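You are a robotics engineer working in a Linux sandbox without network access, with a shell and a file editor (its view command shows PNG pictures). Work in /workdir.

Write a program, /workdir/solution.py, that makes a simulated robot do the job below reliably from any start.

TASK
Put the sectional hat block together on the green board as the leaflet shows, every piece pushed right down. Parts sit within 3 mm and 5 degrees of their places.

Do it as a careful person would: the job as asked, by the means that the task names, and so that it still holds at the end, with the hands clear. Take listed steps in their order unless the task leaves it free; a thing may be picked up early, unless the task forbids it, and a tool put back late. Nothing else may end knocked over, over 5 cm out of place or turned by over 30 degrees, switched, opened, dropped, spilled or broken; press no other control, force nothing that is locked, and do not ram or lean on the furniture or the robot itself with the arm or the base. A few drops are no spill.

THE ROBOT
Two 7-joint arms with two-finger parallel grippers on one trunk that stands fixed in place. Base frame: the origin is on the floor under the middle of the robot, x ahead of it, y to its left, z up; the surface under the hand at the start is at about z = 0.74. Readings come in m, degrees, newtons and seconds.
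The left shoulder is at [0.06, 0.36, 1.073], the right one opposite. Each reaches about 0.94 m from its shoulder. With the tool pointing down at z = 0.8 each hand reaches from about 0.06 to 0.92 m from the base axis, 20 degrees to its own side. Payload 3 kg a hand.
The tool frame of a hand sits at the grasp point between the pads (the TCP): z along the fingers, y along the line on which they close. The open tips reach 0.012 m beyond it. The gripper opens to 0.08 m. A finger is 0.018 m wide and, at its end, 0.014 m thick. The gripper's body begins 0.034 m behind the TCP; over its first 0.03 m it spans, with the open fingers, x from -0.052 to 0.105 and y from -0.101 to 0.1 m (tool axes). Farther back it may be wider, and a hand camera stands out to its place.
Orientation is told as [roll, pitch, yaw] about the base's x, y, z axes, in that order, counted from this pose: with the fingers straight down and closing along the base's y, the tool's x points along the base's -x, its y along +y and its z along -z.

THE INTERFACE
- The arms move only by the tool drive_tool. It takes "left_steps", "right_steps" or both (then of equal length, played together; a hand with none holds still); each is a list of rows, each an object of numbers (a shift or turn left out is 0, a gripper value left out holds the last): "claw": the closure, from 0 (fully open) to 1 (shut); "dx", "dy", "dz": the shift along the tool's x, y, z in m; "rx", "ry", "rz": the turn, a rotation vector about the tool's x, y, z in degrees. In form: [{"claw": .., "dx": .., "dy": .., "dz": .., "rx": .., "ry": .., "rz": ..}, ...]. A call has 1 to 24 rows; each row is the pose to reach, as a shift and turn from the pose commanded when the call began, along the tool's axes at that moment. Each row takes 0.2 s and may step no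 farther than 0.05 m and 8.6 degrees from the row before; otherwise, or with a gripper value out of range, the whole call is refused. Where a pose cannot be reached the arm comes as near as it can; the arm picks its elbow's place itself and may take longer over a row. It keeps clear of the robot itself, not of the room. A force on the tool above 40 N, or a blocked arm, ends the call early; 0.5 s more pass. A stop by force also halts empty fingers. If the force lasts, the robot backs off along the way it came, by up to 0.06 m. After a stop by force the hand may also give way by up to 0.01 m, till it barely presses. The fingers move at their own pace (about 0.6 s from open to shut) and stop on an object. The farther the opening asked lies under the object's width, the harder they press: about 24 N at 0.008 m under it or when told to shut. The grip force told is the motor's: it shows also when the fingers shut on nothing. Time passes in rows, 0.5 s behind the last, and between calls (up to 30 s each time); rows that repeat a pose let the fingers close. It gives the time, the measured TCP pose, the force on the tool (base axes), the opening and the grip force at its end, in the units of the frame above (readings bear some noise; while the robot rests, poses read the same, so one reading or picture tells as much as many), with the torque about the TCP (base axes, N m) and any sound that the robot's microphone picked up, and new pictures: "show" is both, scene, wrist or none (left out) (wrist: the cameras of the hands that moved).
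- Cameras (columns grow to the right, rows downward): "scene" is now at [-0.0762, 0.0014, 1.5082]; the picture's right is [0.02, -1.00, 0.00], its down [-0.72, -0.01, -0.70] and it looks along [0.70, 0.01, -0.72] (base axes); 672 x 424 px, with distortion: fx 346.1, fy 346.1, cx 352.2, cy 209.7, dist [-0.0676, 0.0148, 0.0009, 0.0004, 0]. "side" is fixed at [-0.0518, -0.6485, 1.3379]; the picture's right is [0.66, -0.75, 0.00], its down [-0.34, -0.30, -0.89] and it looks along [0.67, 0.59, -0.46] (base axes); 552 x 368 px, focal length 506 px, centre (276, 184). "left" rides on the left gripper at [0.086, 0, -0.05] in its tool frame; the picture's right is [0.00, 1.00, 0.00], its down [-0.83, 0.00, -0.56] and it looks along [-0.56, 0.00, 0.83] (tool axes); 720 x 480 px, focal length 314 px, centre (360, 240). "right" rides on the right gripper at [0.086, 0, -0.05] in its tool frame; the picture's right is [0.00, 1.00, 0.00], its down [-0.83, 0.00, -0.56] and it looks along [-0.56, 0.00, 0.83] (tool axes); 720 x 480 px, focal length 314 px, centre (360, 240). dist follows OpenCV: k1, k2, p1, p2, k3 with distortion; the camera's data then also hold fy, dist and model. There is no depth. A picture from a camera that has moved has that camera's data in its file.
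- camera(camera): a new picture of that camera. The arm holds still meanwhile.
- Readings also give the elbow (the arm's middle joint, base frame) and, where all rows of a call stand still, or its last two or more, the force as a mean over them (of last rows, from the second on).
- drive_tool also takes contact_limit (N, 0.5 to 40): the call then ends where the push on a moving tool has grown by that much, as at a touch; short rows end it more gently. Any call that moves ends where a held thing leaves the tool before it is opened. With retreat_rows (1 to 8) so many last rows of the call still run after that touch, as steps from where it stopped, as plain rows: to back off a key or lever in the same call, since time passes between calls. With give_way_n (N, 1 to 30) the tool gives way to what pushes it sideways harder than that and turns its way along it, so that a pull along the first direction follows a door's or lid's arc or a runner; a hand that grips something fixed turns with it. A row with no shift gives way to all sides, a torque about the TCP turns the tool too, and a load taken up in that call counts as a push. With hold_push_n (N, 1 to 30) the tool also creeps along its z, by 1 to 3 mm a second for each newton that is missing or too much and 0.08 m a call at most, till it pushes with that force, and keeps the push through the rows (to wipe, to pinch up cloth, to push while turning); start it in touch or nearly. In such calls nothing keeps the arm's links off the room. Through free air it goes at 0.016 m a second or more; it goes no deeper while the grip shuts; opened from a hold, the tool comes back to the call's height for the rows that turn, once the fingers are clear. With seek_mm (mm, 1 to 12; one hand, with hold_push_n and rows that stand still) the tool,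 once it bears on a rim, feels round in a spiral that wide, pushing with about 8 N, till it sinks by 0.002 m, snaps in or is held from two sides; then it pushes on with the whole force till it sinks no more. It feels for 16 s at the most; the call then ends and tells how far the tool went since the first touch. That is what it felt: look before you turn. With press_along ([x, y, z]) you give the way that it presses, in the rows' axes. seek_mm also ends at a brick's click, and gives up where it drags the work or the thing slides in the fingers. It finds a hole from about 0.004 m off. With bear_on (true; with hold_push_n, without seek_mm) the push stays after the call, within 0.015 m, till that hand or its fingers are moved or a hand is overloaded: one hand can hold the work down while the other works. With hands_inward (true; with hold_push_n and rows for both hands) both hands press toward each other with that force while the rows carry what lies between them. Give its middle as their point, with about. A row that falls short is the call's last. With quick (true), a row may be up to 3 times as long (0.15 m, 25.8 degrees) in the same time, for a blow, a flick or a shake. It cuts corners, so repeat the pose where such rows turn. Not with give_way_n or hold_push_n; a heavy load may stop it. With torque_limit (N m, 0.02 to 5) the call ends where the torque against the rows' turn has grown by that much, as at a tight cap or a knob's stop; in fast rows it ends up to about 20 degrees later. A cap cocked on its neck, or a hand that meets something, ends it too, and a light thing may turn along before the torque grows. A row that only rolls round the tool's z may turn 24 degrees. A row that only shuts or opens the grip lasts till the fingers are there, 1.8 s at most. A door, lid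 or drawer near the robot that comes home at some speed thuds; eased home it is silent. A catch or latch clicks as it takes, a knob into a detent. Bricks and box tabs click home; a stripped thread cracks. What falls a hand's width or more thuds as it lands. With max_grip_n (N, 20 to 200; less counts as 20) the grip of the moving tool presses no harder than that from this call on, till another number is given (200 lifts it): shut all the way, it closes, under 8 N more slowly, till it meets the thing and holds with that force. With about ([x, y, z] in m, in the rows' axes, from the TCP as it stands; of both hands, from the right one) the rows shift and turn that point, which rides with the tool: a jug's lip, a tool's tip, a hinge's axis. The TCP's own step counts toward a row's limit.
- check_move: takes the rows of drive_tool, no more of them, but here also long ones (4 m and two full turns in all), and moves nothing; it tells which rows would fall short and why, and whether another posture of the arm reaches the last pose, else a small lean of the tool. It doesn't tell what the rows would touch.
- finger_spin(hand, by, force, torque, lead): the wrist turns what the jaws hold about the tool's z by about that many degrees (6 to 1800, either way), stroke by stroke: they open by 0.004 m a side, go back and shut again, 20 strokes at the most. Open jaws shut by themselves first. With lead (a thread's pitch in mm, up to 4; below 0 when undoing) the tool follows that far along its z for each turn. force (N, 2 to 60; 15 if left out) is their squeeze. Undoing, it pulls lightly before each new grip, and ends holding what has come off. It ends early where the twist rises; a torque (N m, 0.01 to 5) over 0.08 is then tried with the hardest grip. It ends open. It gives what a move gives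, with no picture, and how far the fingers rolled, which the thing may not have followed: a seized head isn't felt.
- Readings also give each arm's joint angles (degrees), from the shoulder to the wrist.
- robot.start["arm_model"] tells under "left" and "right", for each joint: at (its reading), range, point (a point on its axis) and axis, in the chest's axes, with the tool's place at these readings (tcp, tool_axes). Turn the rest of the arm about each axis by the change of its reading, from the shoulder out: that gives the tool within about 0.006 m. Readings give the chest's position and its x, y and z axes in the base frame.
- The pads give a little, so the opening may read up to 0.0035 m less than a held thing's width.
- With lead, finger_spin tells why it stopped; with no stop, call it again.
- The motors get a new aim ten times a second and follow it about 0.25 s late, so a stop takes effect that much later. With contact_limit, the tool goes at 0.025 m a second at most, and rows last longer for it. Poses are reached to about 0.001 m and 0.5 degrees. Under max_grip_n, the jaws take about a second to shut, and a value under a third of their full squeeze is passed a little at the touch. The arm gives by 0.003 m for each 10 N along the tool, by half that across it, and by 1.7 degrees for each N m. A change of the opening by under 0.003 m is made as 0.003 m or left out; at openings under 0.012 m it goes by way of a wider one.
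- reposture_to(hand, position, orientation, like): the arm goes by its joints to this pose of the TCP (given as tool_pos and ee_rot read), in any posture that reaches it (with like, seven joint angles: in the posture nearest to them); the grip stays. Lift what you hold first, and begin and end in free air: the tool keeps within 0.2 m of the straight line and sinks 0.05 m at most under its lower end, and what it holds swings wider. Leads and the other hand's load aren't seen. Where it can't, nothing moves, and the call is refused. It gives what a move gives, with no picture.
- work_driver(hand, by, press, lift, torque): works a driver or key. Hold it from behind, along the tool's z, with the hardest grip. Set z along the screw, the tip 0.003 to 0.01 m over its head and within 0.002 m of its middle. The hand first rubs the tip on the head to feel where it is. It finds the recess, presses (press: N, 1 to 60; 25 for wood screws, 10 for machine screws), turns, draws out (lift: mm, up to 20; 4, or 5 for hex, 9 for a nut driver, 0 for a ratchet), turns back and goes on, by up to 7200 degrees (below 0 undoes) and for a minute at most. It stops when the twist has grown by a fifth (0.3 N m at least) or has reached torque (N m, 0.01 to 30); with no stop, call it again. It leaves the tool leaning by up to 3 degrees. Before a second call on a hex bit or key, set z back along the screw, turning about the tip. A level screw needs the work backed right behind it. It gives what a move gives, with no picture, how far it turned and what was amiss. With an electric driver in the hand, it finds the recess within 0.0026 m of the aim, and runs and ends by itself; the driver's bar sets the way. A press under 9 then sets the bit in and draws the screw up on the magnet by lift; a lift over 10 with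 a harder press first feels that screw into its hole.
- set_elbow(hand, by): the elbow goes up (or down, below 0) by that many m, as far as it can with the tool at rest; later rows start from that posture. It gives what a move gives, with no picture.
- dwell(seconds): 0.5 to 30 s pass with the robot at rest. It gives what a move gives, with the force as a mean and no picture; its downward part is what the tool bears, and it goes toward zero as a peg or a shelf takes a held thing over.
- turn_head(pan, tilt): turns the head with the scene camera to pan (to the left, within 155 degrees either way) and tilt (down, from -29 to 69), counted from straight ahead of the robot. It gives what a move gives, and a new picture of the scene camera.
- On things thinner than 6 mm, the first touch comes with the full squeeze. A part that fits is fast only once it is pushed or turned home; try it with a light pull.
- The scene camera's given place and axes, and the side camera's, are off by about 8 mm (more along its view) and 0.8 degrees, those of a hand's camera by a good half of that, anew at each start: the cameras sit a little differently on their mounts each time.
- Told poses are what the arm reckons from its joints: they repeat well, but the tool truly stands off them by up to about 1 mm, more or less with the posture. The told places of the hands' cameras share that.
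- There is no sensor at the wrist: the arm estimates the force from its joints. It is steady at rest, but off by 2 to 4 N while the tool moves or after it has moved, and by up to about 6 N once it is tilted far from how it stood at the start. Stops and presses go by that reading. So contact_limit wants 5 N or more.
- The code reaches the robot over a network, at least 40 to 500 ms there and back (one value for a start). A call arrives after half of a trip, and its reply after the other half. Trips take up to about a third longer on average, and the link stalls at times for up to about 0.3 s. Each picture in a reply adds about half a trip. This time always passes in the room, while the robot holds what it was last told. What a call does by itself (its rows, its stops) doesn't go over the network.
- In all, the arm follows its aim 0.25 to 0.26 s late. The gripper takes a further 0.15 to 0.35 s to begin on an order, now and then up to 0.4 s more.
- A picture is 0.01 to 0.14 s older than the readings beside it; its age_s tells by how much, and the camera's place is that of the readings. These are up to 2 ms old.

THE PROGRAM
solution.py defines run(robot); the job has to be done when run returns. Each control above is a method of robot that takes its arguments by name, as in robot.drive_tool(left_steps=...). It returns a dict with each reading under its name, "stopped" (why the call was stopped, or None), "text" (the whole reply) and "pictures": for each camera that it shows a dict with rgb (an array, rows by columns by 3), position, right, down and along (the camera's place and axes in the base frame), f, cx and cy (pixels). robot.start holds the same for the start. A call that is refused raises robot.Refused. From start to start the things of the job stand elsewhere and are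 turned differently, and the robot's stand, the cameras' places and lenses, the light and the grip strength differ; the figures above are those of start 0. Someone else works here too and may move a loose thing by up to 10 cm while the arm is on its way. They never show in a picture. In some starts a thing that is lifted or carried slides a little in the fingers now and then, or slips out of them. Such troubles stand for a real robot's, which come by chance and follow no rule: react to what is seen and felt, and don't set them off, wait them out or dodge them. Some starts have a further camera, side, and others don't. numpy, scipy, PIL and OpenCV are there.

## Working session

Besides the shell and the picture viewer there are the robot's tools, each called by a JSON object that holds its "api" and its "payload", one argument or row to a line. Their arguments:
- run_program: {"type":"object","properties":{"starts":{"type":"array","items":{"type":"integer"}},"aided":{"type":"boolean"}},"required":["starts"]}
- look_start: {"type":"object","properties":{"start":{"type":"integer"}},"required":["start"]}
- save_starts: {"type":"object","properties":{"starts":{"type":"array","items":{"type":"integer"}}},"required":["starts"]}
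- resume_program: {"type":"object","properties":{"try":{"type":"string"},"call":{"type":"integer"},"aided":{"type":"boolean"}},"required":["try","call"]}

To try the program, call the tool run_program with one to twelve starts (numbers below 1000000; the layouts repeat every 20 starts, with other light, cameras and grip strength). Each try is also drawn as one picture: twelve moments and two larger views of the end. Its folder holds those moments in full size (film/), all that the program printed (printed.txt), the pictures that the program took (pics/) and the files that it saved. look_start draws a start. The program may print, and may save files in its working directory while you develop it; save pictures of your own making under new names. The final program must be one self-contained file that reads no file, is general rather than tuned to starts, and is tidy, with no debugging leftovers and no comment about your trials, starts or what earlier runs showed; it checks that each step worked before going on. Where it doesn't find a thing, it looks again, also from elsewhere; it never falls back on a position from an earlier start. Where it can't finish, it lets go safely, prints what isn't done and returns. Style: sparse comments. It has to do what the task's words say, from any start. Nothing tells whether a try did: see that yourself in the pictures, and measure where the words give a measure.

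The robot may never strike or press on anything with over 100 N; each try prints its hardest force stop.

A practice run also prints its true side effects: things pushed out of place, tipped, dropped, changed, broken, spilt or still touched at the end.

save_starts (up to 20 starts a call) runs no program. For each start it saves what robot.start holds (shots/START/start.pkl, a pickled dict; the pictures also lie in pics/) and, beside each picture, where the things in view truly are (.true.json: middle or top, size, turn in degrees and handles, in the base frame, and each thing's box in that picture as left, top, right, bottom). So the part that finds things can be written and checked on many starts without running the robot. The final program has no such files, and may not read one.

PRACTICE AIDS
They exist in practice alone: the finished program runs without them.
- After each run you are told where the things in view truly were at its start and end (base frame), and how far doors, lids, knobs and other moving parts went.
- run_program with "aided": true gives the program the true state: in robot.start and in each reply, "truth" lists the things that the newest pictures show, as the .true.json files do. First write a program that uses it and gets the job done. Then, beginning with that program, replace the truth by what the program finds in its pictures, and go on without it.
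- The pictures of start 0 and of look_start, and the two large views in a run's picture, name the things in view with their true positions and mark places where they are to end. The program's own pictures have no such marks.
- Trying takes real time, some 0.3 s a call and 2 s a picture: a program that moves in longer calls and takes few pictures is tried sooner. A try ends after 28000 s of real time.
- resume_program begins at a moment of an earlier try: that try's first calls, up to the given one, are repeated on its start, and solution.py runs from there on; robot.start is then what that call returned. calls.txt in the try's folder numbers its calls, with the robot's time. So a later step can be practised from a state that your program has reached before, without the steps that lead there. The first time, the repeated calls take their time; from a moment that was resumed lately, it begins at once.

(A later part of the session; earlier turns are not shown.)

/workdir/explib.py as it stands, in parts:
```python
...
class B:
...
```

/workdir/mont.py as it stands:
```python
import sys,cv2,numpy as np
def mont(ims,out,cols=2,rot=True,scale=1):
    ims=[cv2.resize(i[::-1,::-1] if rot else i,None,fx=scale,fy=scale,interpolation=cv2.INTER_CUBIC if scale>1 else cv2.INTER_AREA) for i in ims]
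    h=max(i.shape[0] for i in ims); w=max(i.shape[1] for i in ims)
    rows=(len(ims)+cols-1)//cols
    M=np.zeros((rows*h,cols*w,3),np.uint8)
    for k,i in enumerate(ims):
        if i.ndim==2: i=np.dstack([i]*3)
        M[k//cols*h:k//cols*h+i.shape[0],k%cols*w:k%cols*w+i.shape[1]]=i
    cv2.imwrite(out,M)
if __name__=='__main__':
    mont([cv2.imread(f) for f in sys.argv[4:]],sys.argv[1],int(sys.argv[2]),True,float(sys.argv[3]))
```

View /workdir/tmp/a.png

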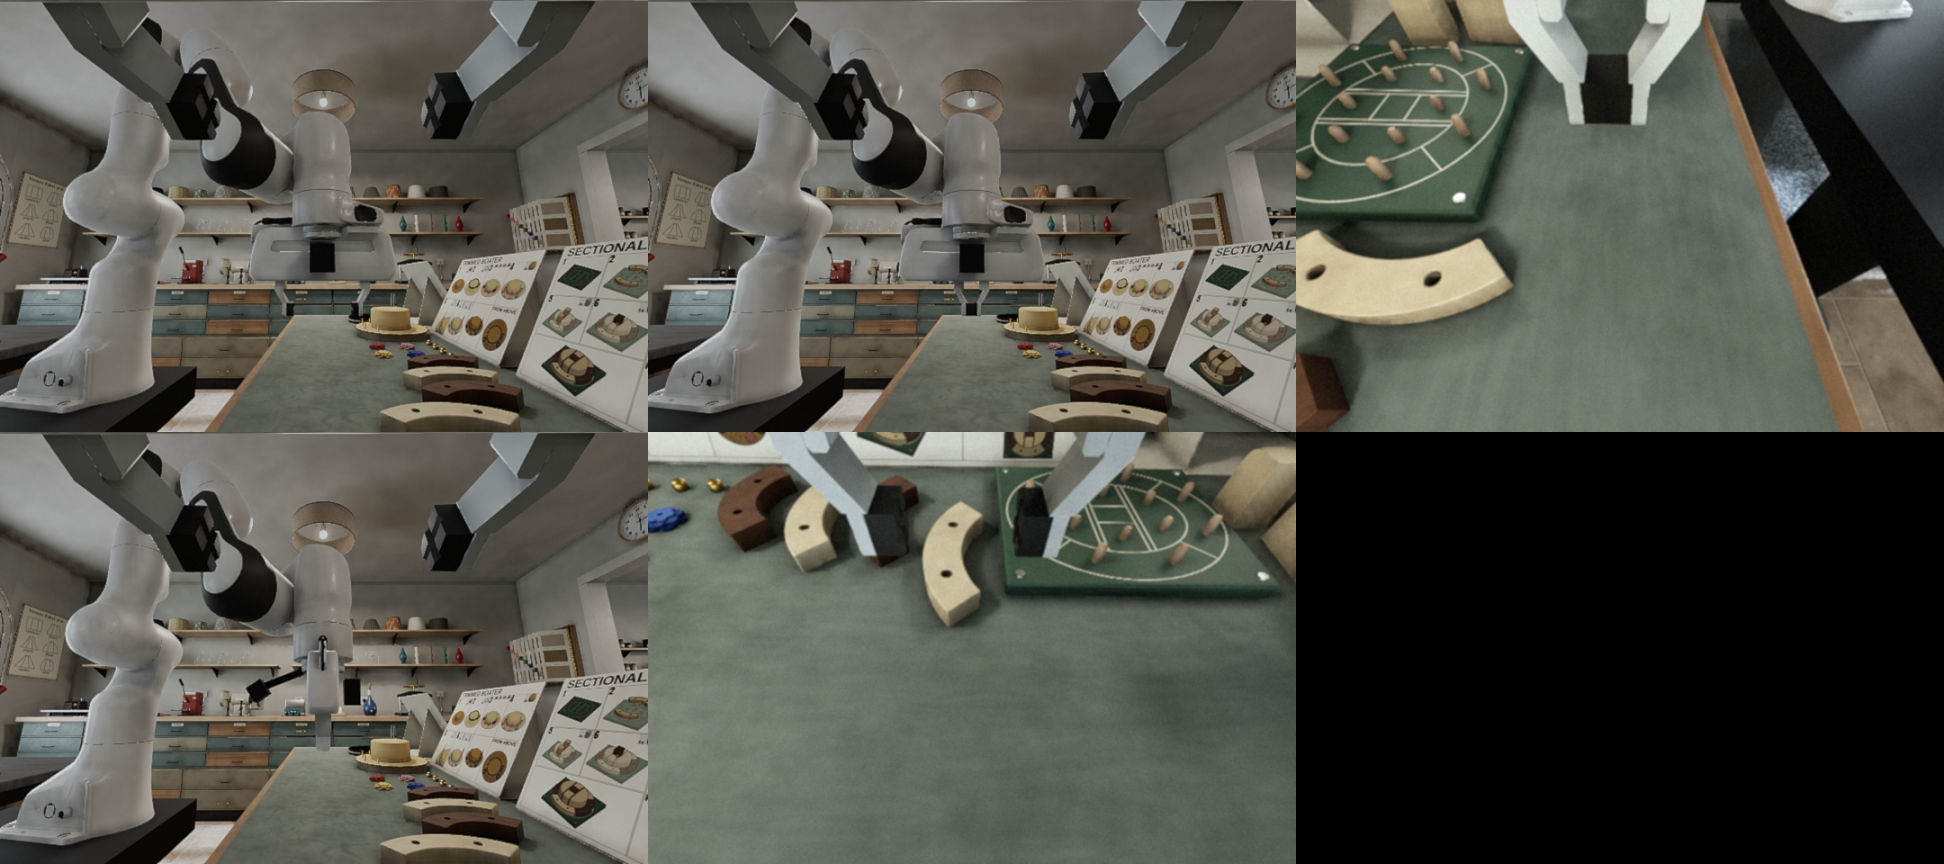

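```bash
cd /workdir
cat > ba.py <<'EOF'
import pickle,numpy as np,cv2
from scipy.optimize import least_squares
from scipy.ndimage import map_coordinates, gaussian_filter1d
from scipy.spatial.transform import Rotation as Rot
S=pickle.load(open('runs/003_start0/shots.pkl','rb'))
def campose(p,m):
    R=np.stack([p['right'],p['down'],p['along']],1); U,_,V=np.linalg.svd(R); R=U@V
    return p['position']+R@m[:3],R@Rot.from_rotvec(m[3:6]).as_matrix()
def proj(p,m,X):
    c,R=campose(p,m); q=(X-c)@R
    u=q[...,:2]/q[...,2:]
    u=u*(1+m[7]*(u**2).sum(-1,keepdims=True))
    return u*p['f']*(1+m[6])+[p['cx']-0.5+m[8],p['cy']-0.5+m[9]]
def model(g):
    ax,ay,bx,by,y1,y2,x1,t1,t2=g
    P=[];T=[]
    t=np.linspace(0,2*np.pi,120,endpoint=False)
    for a,b in((ax,ay),(bx,by)):
        P.append(np.c_[a*np.cos(t),b*np.sin(t)]);T.append(np.c_[-a*np.sin(t),b*np.cos(t)])
    def seg(a,b,n):
        s=np.linspace(0.1,0.9,n)[:,None];a=np.array(a);b=np.array(b)
        P.append(a+s*(b-a));T.append(np.tile(b-a,(n,1)))
    for s in(1,-1):
        seg((-.067,s*y1),(.067,s*y1),20);seg((-.067,s*y2),(.067,s*y2),20);seg((s*x1,-.02),(s*x1,.02),8)
        for r in(1,-1): seg((s*ax*np.cos(t1),r*ay*np.sin(t1)),(s*bx*np.cos(t2),r*by*np.sin(t2)),8)
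    P=np.vstack(P);T=np.vstack(T);T/=np.linalg.norm(T,axis=1)[:,None]
    return np.c_[P,0*P[:,0]],np.c_[T,0*T[:,0]]
def world(b,P,v=False):
    return P@Rot.from_rotvec([0,0,b[3]]).as_matrix().T+(0 if v else b[:3])
def meas(p,m,b,g,rad):
    P,T=model(g);X=world(b,P);u=proj(p,m,X);t=proj(p,m,X+1e-3*world(b,T,1))-u
    n=np.c_[-t[:,1],t[:,0]]/np.linalg.norm(t,axis=1)[:,None]
    s=np.arange(-rad-6,rad+6.01,0.25)
    G=p['rgb'].astype(np.float32).mean(2)
    pr=0
    for o in(-1,0,1):
        q=u[:,None]+s[None,:,None]*n[:,None]+o*np.c_[n[:,1],-n[:,0]][:,None]
        pr=pr+map_coordinates(G,[q[...,1],q[...,0]],order=1,cval=np.nan)/3
    r=-gaussian_filter1d(pr,6,axis=1,order=2)[:,23:-23]*36
    r=np.nan_to_num(r);k=r[:,1:-1].argmax(1)+1;i=np.arange(len(k))
    d=(r[i,k-1]-r[i,k+1])/(2*(r[i,k-1]-2*r[i,k]+r[i,k+1])-1e-9)
    off=s[23:-23][k]+0.25*d
    ok=(r[i,k]>12)&(abs(d)<=.5)
    return np.nonzero(ok)[0],(u+off[:,None]*n)[ok],n[ok]
if __name__=='__main__':
  g=np.array([.073,.086,.1155,.128,.0225,.029,.018,.79,.79])
  out={}
  for h in('left','right'):
    V=[s for s in S if s['cam']==h and s['tag']=='board']
    m=np.zeros(10);b=np.array([.69,.025,.756,0])
    for it,rad in enumerate((12,10,6,4,3,2,2,2)):
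        M=[meas(p,m,b,g,rad) for p in V]
        nm=6 if it<6 else 8
        def un(x):
            mm=m.copy();mm[:nm]=x[:nm]
            return mm,x[nm:nm+4],(x[nm+4:] if it>3 else g)
        def res(x):
            mm,bb,gg=un(x);X=world(bb,model(gg)[0])
            return np.concatenate([((proj(p,mm,X[i])-u)*n).sum(1) for p,(i,u,n) in zip(V,M)])
        r=least_squares(res,np.r_[m[:nm],b,g if it>3 else []],loss='cauchy',f_scale=max(.5,rad/4),x_scale=1e-3)
        m,b,g=un(r.x)
        if it>4: print(h,it,len(r.fun),'med',np.median(abs(r.fun)).round(3),'m',(m*1000).round(2),'b',(b*1000).round(2),'g',(g*1000).round(2))
        if it==5: out[h]=(m.copy(),b.copy())
    m,b=out[h]
    for p in V:
        i,u,n=meas(p,m,b,g,2.5);P=model(g)[0][i]
        r=least_squares(lambda x:((proj(p,m,world(x,P))-u)*n).sum(1),b,loss='cauchy',f_scale=.4,x_scale=1e-3)
        print('  ',len(i),((r.x-b)*1000).round(2),np.median(abs(r.fun)).round(3),p['state'][h+'_ee_rot'])
  pickle.dump(out,open('cal0.pkl','wb'))
EOF
python3 ba.py
```

```text
left 5 4224 med 0.208 m [-4.34 -1.08 -6.37  9.13 -7.77 -6.84  0.    0.    0.    0.  ] b [692.59  19.16 757.77  -1.74] g [ 73.98  87.78 117.06 130.68  22.99  30.02  17.99 786.15 786.77]
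left 6 4224 med 0.204 m [-4.34 -1.16 -6.41  9.43 -7.68 -6.93  3.69  1.08  0.    0.  ] b [692.58  19.17 757.7   -1.61] g [ 73.74  87.5  116.68 130.23  22.91  29.92  17.93 786.19 786.87]
left 7 4225 med 0.204 m [-4.34 -1.16 -6.41  9.43 -7.67 -6.98  3.7   1.12  0.    0.  ] b [692.58  19.17 757.7   -1.55] g [ 73.74  87.5  116.68 130.23  22.91  29.92  17.93 786.19 786.88]
   368 [-0.51  0.41  0.95  0.33] 0.066 [0.0, 0.0, 0.0]
   361 [-0.13  0.02  0.79 -0.69] 0.074 [0.1, 16.1, -0.1]
   341 [-0.36  0.22  0.49  0.4 ] 0.088 [-0.2, -15.0, 0.3]
   337 [ 0.01 -0.39  1.03  2.94] 0.107 [0.0, 0.0, 44.9]
   343 [ 0.12 -0.15  0.49 -1.18] 0.095 [0.1, 10.0, 80.2]
   368 [-0.56 -0.07  0.79  0.43] 0.06 [-0.1, 10.2, 0.0]
   343 [-0.37  0.31  0.69  0.72] 0.1 [0.4, 0.1, -45.1]
   344 [0.13 0.25 0.73 0.43] 0.113 [0.0, 10.1, -90.3]
   350 [-0.57  0.63  0.9  -0.13] 0.128 [0.3, -15.2, -89.6]
   361 [ 0.22 -0.13  0.86  0.4 ] 0.115 [-0.1, 14.8, -135.3]
   368 [-0.46 -0.04  1.31 -1.24] 0.084 [-0.2, 14.8, -90.3]
   343 [ 0.   -0.11  0.7  -1.35] 0.094 [0.3, 9.7, 0.2]
right 5 4286 med 0.157 m [-2.22  2.04 -8.78 -3.71  4.68 -2.18  0.    0.    0.    0.  ] b [691.05  19.63 757.54   8.26] g [ 73.91  87.71 116.9  130.63  22.96  29.97  17.97 786.22 786.18]
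right 6 4285 med 0.155 m [-2.21  2.09 -8.98 -3.11  4.64 -2.11  2.15  3.05  0.    0.  ] b [691.05  19.64 757.49   8.2 ] g [ 73.79  87.55 116.68 130.36  22.92  29.92  17.95 786.26 786.2 ]
right 7 4285 med 0.154 m [-2.21  2.09 -8.97 -3.11  4.64 -2.12  2.14  3.05  0.    0.  ] b [691.05  19.64 757.49   8.2 ] g [ 73.79  87.55 116.68 130.36  22.92  29.92  17.95 786.26 786.2 ]
   368 [-0.12  0.11  0.4   0.35] 0.068 [0.0, 0.0, 0.0]
   368 [-0.49 -0.34  0.64  0.38] 0.07 [0.0, 12.8, 0.1]
   356 [-0.17 -0.58 -0.05  1.32] 0.13 [0.0, -15.1, 0.1]
   346 [0.1  0.25 0.93 0.9 ] 0.092 [0.0, -0.1, -45.3]
   351 [-0.03  0.33  0.71  0.23] 0.081 [-0.2, 10.0, -80.2]
   368 [-0.07 -0.    0.88 -0.73] 0.059 [0.1, 9.8, 0.4]
   344 [-0.15 -0.    0.37 -0.19] 0.079 [-0.2, 0.2, 44.9]
   343 [-0.16 -0.03  0.19 -0.67] 0.093 [0.3, 9.5, 90.1]
   348 [ 0.05 -0.18  0.06  0.68] 0.097 [-0.5, -14.7, 90.0]
   357 [ 0.05 -0.08  0.58 -0.81] 0.097 [0.2, 14.9, 135.3]
   368 [ 0.09 -0.05  0.73  0.57] 0.077 [0.2, 14.6, 89.9]
   368 [-0.05  0.13  0.67  1.08] 0.068 [-1.0, 13.9, 70.9]
```

```bash
cd /workdir; python3 -c "
import pickle,cv2,numpy as np
from mont import mont
for s in range(20):
    st=pickle.load(open(f'shots/{s}/start.pkl','rb'))
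    print(s,[(c,p['f'],p['cx'],p['cy'],'dist' in p,p['rgb'].shape[:2]) for c,p in st['pictures'].items() if c!='side'])
S=pickle.load(open('runs/003_start0/shots.pkl','rb'))
C=[s for s in S if s['tag']=='crown']
g=(255*(np.arange(256)/255)**0.7).astype(np.uint8)
mont([g[C[i]['rgb'][20:340,200:520,::-1]] for i in (0,1,2,6,7,8,12,13,14,15,16,17)],'tmp/a.png',4,True,1.5)
"
```

```text
0 [('scene', 346.1, 352.2, 209.7, True, (424, 672)), ('right', 313.5, 360.0, 240.0, False, (480, 720)), ('left', 313.5, 360.0, 240.0, False, (480, 720))]
1 [('scene', 389.3, 352.2, 209.7, True, (424, 672)), ('right', 313.5, 360.0, 240.0, False, (480, 720)), ('left', 313.5, 360.0, 240.0, False, (480, 720))]
2 [('scene', 354.0, 352.2, 209.7, True, (424, 672)), ('right', 313.5, 360.0, 240.0, False, (480, 720)), ('left', 313.5, 360.0, 240.0, False, (480, 720))]
3 [('scene', 342.8, 352.2, 209.7, True, (424, 672)), ('right', 313.5, 360.0, 240.0, False, (480, 720)), ('left', 313.5, 360.0, 240.0, False, (480, 720))]
4 [('scene', 299.2, 352.2, 209.7, True, (424, 672)), ('right', 313.5, 360.0, 240.0, False, (480, 720)), ('left', 313.5, 360.0, 240.0, False, (480, 720))]
5 [('scene', 312.3, 352.2, 209.7, True, (424, 672)), ('right', 313.5, 360.0, 240.0, False, (480, 720)), ('left', 313.5, 360.0, 240.0, False, (480, 720))]
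6 [('scene', 370.5, 352.2, 209.7, True, (424, 672)), ('right', 313.5, 360.0, 240.0, False, (480, 720)), ('left', 313.5, 360.0, 240.0, False, (480, 720))]
7 [('scene', 307.2, 352.2, 209.7, True, (424, 672)), ('right', 313.5, 360.0, 240.0, False, (480, 720)), ('left', 313.5, 360.0, 240.0, False, (480, 720))]
8 [('scene', 353.4, 352.2, 209.7, True, (424, 672)), ('right', 313.5, 360.0, 240.0, False, (480, 720)), ('left', 313.5, 360.0, 240.0, False, (480, 720))]
9 [('scene', 327.4, 352.2, 209.7, True, (424, 672)), ('right', 313.5, 360.0, 240.0, False, (480, 720)), ('left', 313.5, 360.0, 240.0, False, (480, 720))]
10 [('scene', 322.5, 352.2, 209.7, True, (424, 672)), ('right', 313.5, 360.0, 240.0, False, (480, 720)), ('left', 313.5, 360.0, 240.0, False, (480, 720))]
11 [('scene', 345.8, 352.2, 209.7, True, (424, 672)), ('right', 313.5, 360.0, 240.0, False, (480, 720)), ('left', 313.5, 360.0, 240.0, False, (480, 720))]
12 [('scene', 335.8, 352.2, 209.7, True, (424, 672)), ('right', 313.5, 360.0, 240.0, False, (480, 720)), ('left', 313.5, 360.0, 240.0, False, (480, 720))]
13 [('scene', 313.7, 352.2, 209.7, True, (424, 672)), ('right', 313.5, 360.0, 240.0, False, (480, 720)), ('left', 313.5, 360.0, 240.0, False, (480, 720))]
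14 [('scene', 315.1, 352.2, 209.7, True, (424, 672)), ('right', 313.5, 360.0, 240.0, False, (480, 720)), ('left', 313.5, 360.0, 240.0, False, (480, 720))]
15 [('scene', 354.4, 352.2, 209.7, True, (424, 672)), ('right', 313.5, 360.0, 240.0, False, (480, 720)), ('left', 313.5, 360.0, 240.0, False, (480, 720))]
16 [('scene', 381.0, 352.2, 209.7, True, (424, 672)), ('right', 313.5, 360.0, 240.0, False, (480, 720)), ('left', 313.5, 360.0, 240.0, False, (480, 720))]
17 [('scene', 334.2, 352.2, 209.7, True, (424, 672)), ('right', 313.5, 360.0, 240.0, False, (480, 720)), ('left', 313.5, 360.0, 240.0, False, (480, 720))]
18 [('scene', 348.6, 352.2, 209.7, True, (424, 672)), ('right', 313.5, 360.0, 240.0, False, (480, 720)), ('left', 313.5, 360.0, 240.0, False, (480, 720))]
19 [('scene', 330.0, 352.2, 209.7, True, (424, 672)), ('right', 313.5, 360.0, 240.0, False, (480, 720)), ('left', 313.5, 360.0, 240.0, False, (480, 720))]
```

View /workdir/tmp/a.png

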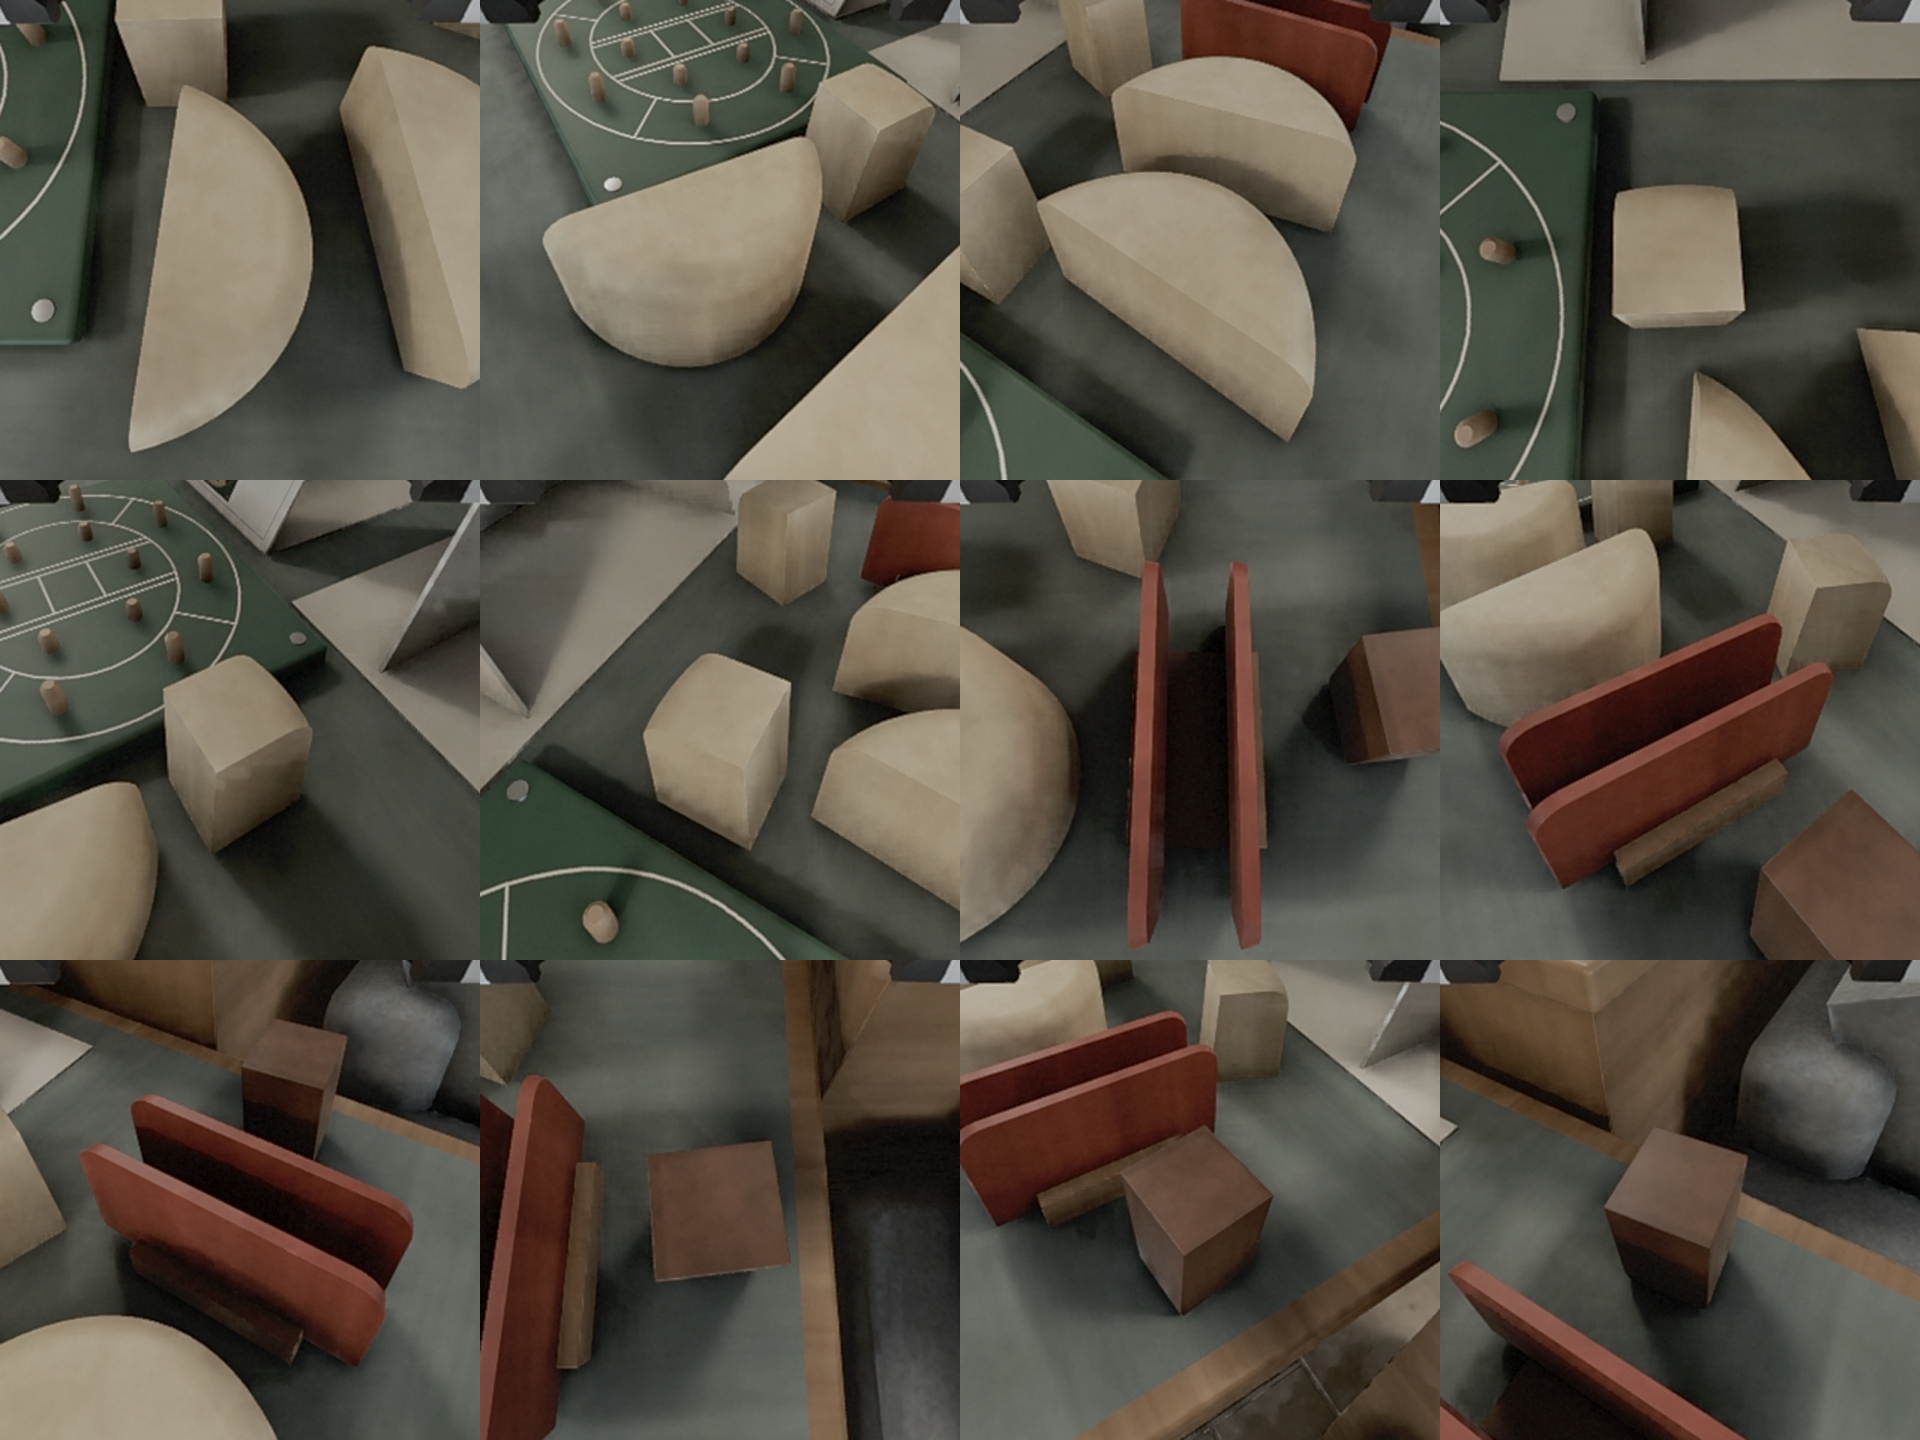

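```bash
cd /workdir; cat > fitm.py <<'EOF'
import pickle,numpy as np,cv2,sys
from scipy.optimize import least_squares
from scipy.ndimage import map_coordinates, gaussian_filter1d
from scipy.spatial.transform import Rotation as Rot
from ba import proj,campose,S
from mont import mont
cal=pickle.load(open('cal0.pkl','rb'))
def crown(a,b,u0,u1,vmax,r,H,n=16,umax=None):
    "part of the crown: semi axes a (along u), b; inner face from u0 (foot) to u1 (top)"
    rings=[]
    for ang in (None,0,22.5,45,67.5,90):
        z,d=(0,0) if ang is None else (H-r+r*np.sin(np.radians(ang)),r-r*np.cos(np.radians(ang)))
        ui=u0+(u1-u0)*z/H; A,B=a-d,b-d
        if umax is not None:
            pts=[(ui,-B*np.sqrt(1-(ui/A)**2)),(umax,-B*np.sqrt(1-(umax/A)**2)),(umax,B*np.sqrt(1-(umax/A)**2)),(ui,B*np.sqrt(1-(ui/A)**2))]
        elif vmax is None:
            t=np.linspace(-1,1,n+1)*np.arccos(ui/A); pts=np.c_[A*np.cos(t),B*np.sin(t)]
        else:
            t=np.linspace(-1,1,5)*np.arcsin(vmax/B); pts=np.vstack([[ui,-vmax],np.c_[A*np.cos(t),B*np.sin(t)],[ui,vmax]])
        rings.append(np.c_[pts,np.full(len(pts),z)])
    return np.array(rings)
def brim(ai,bi,ao,bo,ti,to,H):
    t=np.linspace(-1,1,13)
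    p=np.vstack([np.c_[ao*np.cos(t*to),bo*np.sin(t*to)],np.c_[ai*np.cos(-t*ti),bi*np.sin(-t*ti)]])
    return np.array([np.c_[p,0*p[:,0]+z] for z in(0,H)])
def wedge(u0,u1,v0,v1,H):
    return np.array([[(u,-v,z),(u,v,z),(-u,v,z),(-u,-v,z)] for u,v,z in((u0,v0,0),(u1,v1,H))])
def edges(R):
    m,n,_=R.shape; N=np.zeros((m+1,n,3)); N[0,:,2]=-1;N[-1,:,2]=1
    Q=np.roll(R,-1,1); f=np.cross(Q[1:]-R[:-1],R[1:]-Q[:-1]); N[1:-1]=f/np.linalg.norm(f,axis=2,keepdims=True)
    A=np.vstack([R.reshape(-1,3),R[:-1].reshape(-1,3)]);B=np.vstack([Q.reshape(-1,3),R[1:].reshape(-1,3)])
    N1=np.vstack([N[:-1].reshape(-1,3),N[1:-1].reshape(-1,3)]);N2=np.vstack([N[1:].reshape(-1,3),np.roll(N[1:-1],1,1).reshape(-1,3)])
    return A,B,N1,N2
def W(P,x): return P@Rot.from_rotvec([0,0,x[3]]).as_matrix().T+x[:3]
def meas(p,R,x,rad):
    m=cal[p['cam']][0];c,_=campose(p,m);A,B,N1,N2=edges(R)
    cl=(c-x[:3])@Rot.from_rotvec([0,0,x[3]]).as_matrix();M=(A+B)/2
    f1=((cl-M)*N1).sum(1)>0;f2=((cl-M)*N2).sum(1)>0
    use=(f1!=f2)|(f1&f2&((N1*N2).sum(1)<.75))
    I=[];Sx=[]
    for i in np.nonzero(use)[0]:
        k=max(1,int(np.linalg.norm(A[i]-B[i])/.003));I+=[i]*k;Sx+=list((np.arange(k)+.5)/k)
    I=np.array(I);Sx=np.array(Sx)[:,None]
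    u=proj(p,m,W(A[I]+Sx*(B[I]-A[I]),x));t=proj(p,m,W(B[I],x))-proj(p,m,W(A[I],x))
    n=np.c_[-t[:,1],t[:,0]]/np.linalg.norm(t,axis=1)[:,None]
    s=np.arange(-rad-3,rad+3.01,0.25);g=0
    for ch in range(3):
        G=p['rgb'][...,ch].astype(np.float32);pr=0
        for o in(-1,0,1):
            q=u[:,None]+s[None,:,None]*n[:,None]+o*np.c_[n[:,1],-n[:,0]][:,None]
            pr=pr+map_coordinates(G,[q[...,1],q[...,0]],order=1,cval=np.nan)/3
        g=g+(gaussian_filter1d(pr,3,axis=1,order=1)[:,11:-11]*4)**2
    r=np.sqrt(np.nan_to_num(g));k=r[:,1:-1].argmax(1)+1;i=np.arange(len(k))
    d=(r[i,k-1]-r[i,k+1])/(2*(r[i,k-1]-2*r[i,k]+r[i,k+1])-1e-9)
    off=s[11:-11][k]+0.25*d;ok=(r[i,k]>5)&(abs(d)<=.5)
    return I[ok],Sx[ok],(u+off[:,None]*n)[ok],n[ok]
def fit(name,fn,g,free,c,th,V,z=.74):
    g=np.array(g,float);R=fn(g);cu=(R[...,0].max()+R[...,0].min())/2;th=np.radians(th)
    x=np.array([c[0]-cu*np.cos(th),c[1]-cu*np.sin(th),z,th])
    for it,rad in enumerate((7,5,4,3,2,2,1.5,1.5)):
        M=[meas(p,fn(g),x,rad) for p in V];fr=free if it>1 else []
        def un(y):
            gg=g.copy();gg[fr]=y[4:];return y[:4],gg
        def res(y):
            xx,gg=un(y);A,B,_,_=edges(fn(gg))
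            return np.concatenate([((proj(p,cal[p['cam']][0],W(A[I]+s*(B[I]-A[I]),xx))-u)*n).sum(1) for p,(I,s,u,n) in zip(V,M)])
        r=least_squares(res,np.r_[x,g[fr]],loss='cauchy',f_scale=max(.4,rad/4),x_scale=1e-3);x,g=un(r.x)
    R=fn(g);cu=(R[...,0].max()+R[...,0].min())/2
    print(name,'n',len(r.fun),'med %.2f'%np.median(abs(r.fun)),'centre',(1000*W(np.array([cu,0,0]),x)).round(1),'th %.1f'%np.degrees(x[3]),'g',(g*1000).round(1),'size',(np.ptp(R.reshape(-1,3),axis=0)*1000).round(1))
    return x,g
if __name__=='__main__':
    C=[s for s in S if s['tag']=='crown'];Bm=[s for s in S if s['tag']=='brim']
    end=lambda g:crown(g[0],g[1],g[2],g[2],None,g[3],g[4])
    fit('end',end,[.088,.074,.030,.01,.075],[0,1,3,4],(.602,-.195),-95,C[0:6])
    fit('end',end,[.088,.074,.030,.01,.075],[0,1,3,4],(.628,-.292),-81,C[0:6])
    side=lambda g:crown(g[0],g[1],g[2],g[3],g[4],g[5],g[6])
    fit('side',side,[.074,.088,.019,.024,.023,.01,.075],[2,3,4,5,6],(.723,-.164),2,C[1:3]+C[6:9])
    fit('side',side,[.074,.088,.019,.024,.023,.01,.075],[2,3,4,5,6],(.769,-.34),-21,C[9:12]+C[13:14]+C[16:17])
    fit('wedge',lambda g:wedge(*g),[.02,.024,.02,.023,.075],[0,1,2,3,4],(.656,-.471),97,C[13:18])
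    sl=lambda g:crown(g[0],g[1],g[2],g[2],None,g[4],g[5],umax=g[3])
    fit('slip',sl,[.088,.074,.0235,.0295,.01,.075],[1,3,4,5],(.64,-.362),-90,C[12:17]+C[3:6],.745)
    fit('slip',sl,[.088,.074,.0235,.0295,.01,.075],[1,3,4,5],(.64,-.398),-90,C[12:18],.745)
    br=lambda g:brim(*g)
    fit('long',br,[.076,.090,.117,.131,.77,.775,.024],[0,1,3,4,5,6],(.616,.214),88,Bm[:4])
    fit('long',br,[.076,.090,.117,.131,.77,.775,.024],[0,1,3,4,5,6],(.69,.38),90,Bm[2:])
    fit('short',br,[.090,.076,.131,.117,.77,.775,.024],[0,1,3,4,5,6],(.69,.30),90,Bm)
EOF
python3 fitm.py
```

```text
end n 716 med 0.43 centre [ 601.1 -195.3  740. ] th -94.9 g [88.7 74.  30.  13.9 74.3] size [ 58.7 139.2  74.3]
end n 835 med 0.30 centre [ 627.7 -292.3  740.3] th -80.7 g [88.4 73.9 30.  13.3 74.2] size [ 58.4 139.1  74.2]
side n 651 med 0.43 centre [ 721.  -164.4  739.8] th 2.1 g [74.  88.  18.6 24.6 23.  12.3 74.1] size [55.4 46.1 74.1]
side n 599 med 0.33 centre [ 767.7 -340.1  739.7] th -20.8 g [74.  88.  18.2 24.1 22.9 14.4 75. ] size [55.8 45.7 75. ]
wedge n 533 med 0.30 centre [ 655.  -471.4  740.2] th 97.1 g [17.7 23.9 22.2 22.5 73.7] size [47.8 45.  73.7]
slip n 1049 med 0.37 centre [ 639.4 -362.2  749.4] th -89.5 g [88.  73.4 23.5 29.5 13.2 69.8] size [  6.  141.4  69.8]
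slip n 909 med 0.26 centre [ 639.2 -398.6  748.3] th -89.6 g [88.  73.4 23.5 29.4 13.2 70.6] size [  5.9 141.6  70.6]
long n 655 med 0.23 centre [616.9 213.5 740.4] th 87.4 g [ 76.   90.2 117.  130.2 772.7 776.4  21.7] size [ 62.6 182.5  21.7]
long n 621 med 0.20 centre [690.7 379.2 740.2] th 89.9 g [ 76.   90.6 117.  130.8 770.8 774.9  21.5] size [ 62.5 183.   21.5]
short n 975 med 0.27 centre [690.7 299.1 739.7] th 89.9 g [ 89.9  75.8 131.  115.9 775.8 780.   23.1] size [ 66.8 163.   23.1]
```

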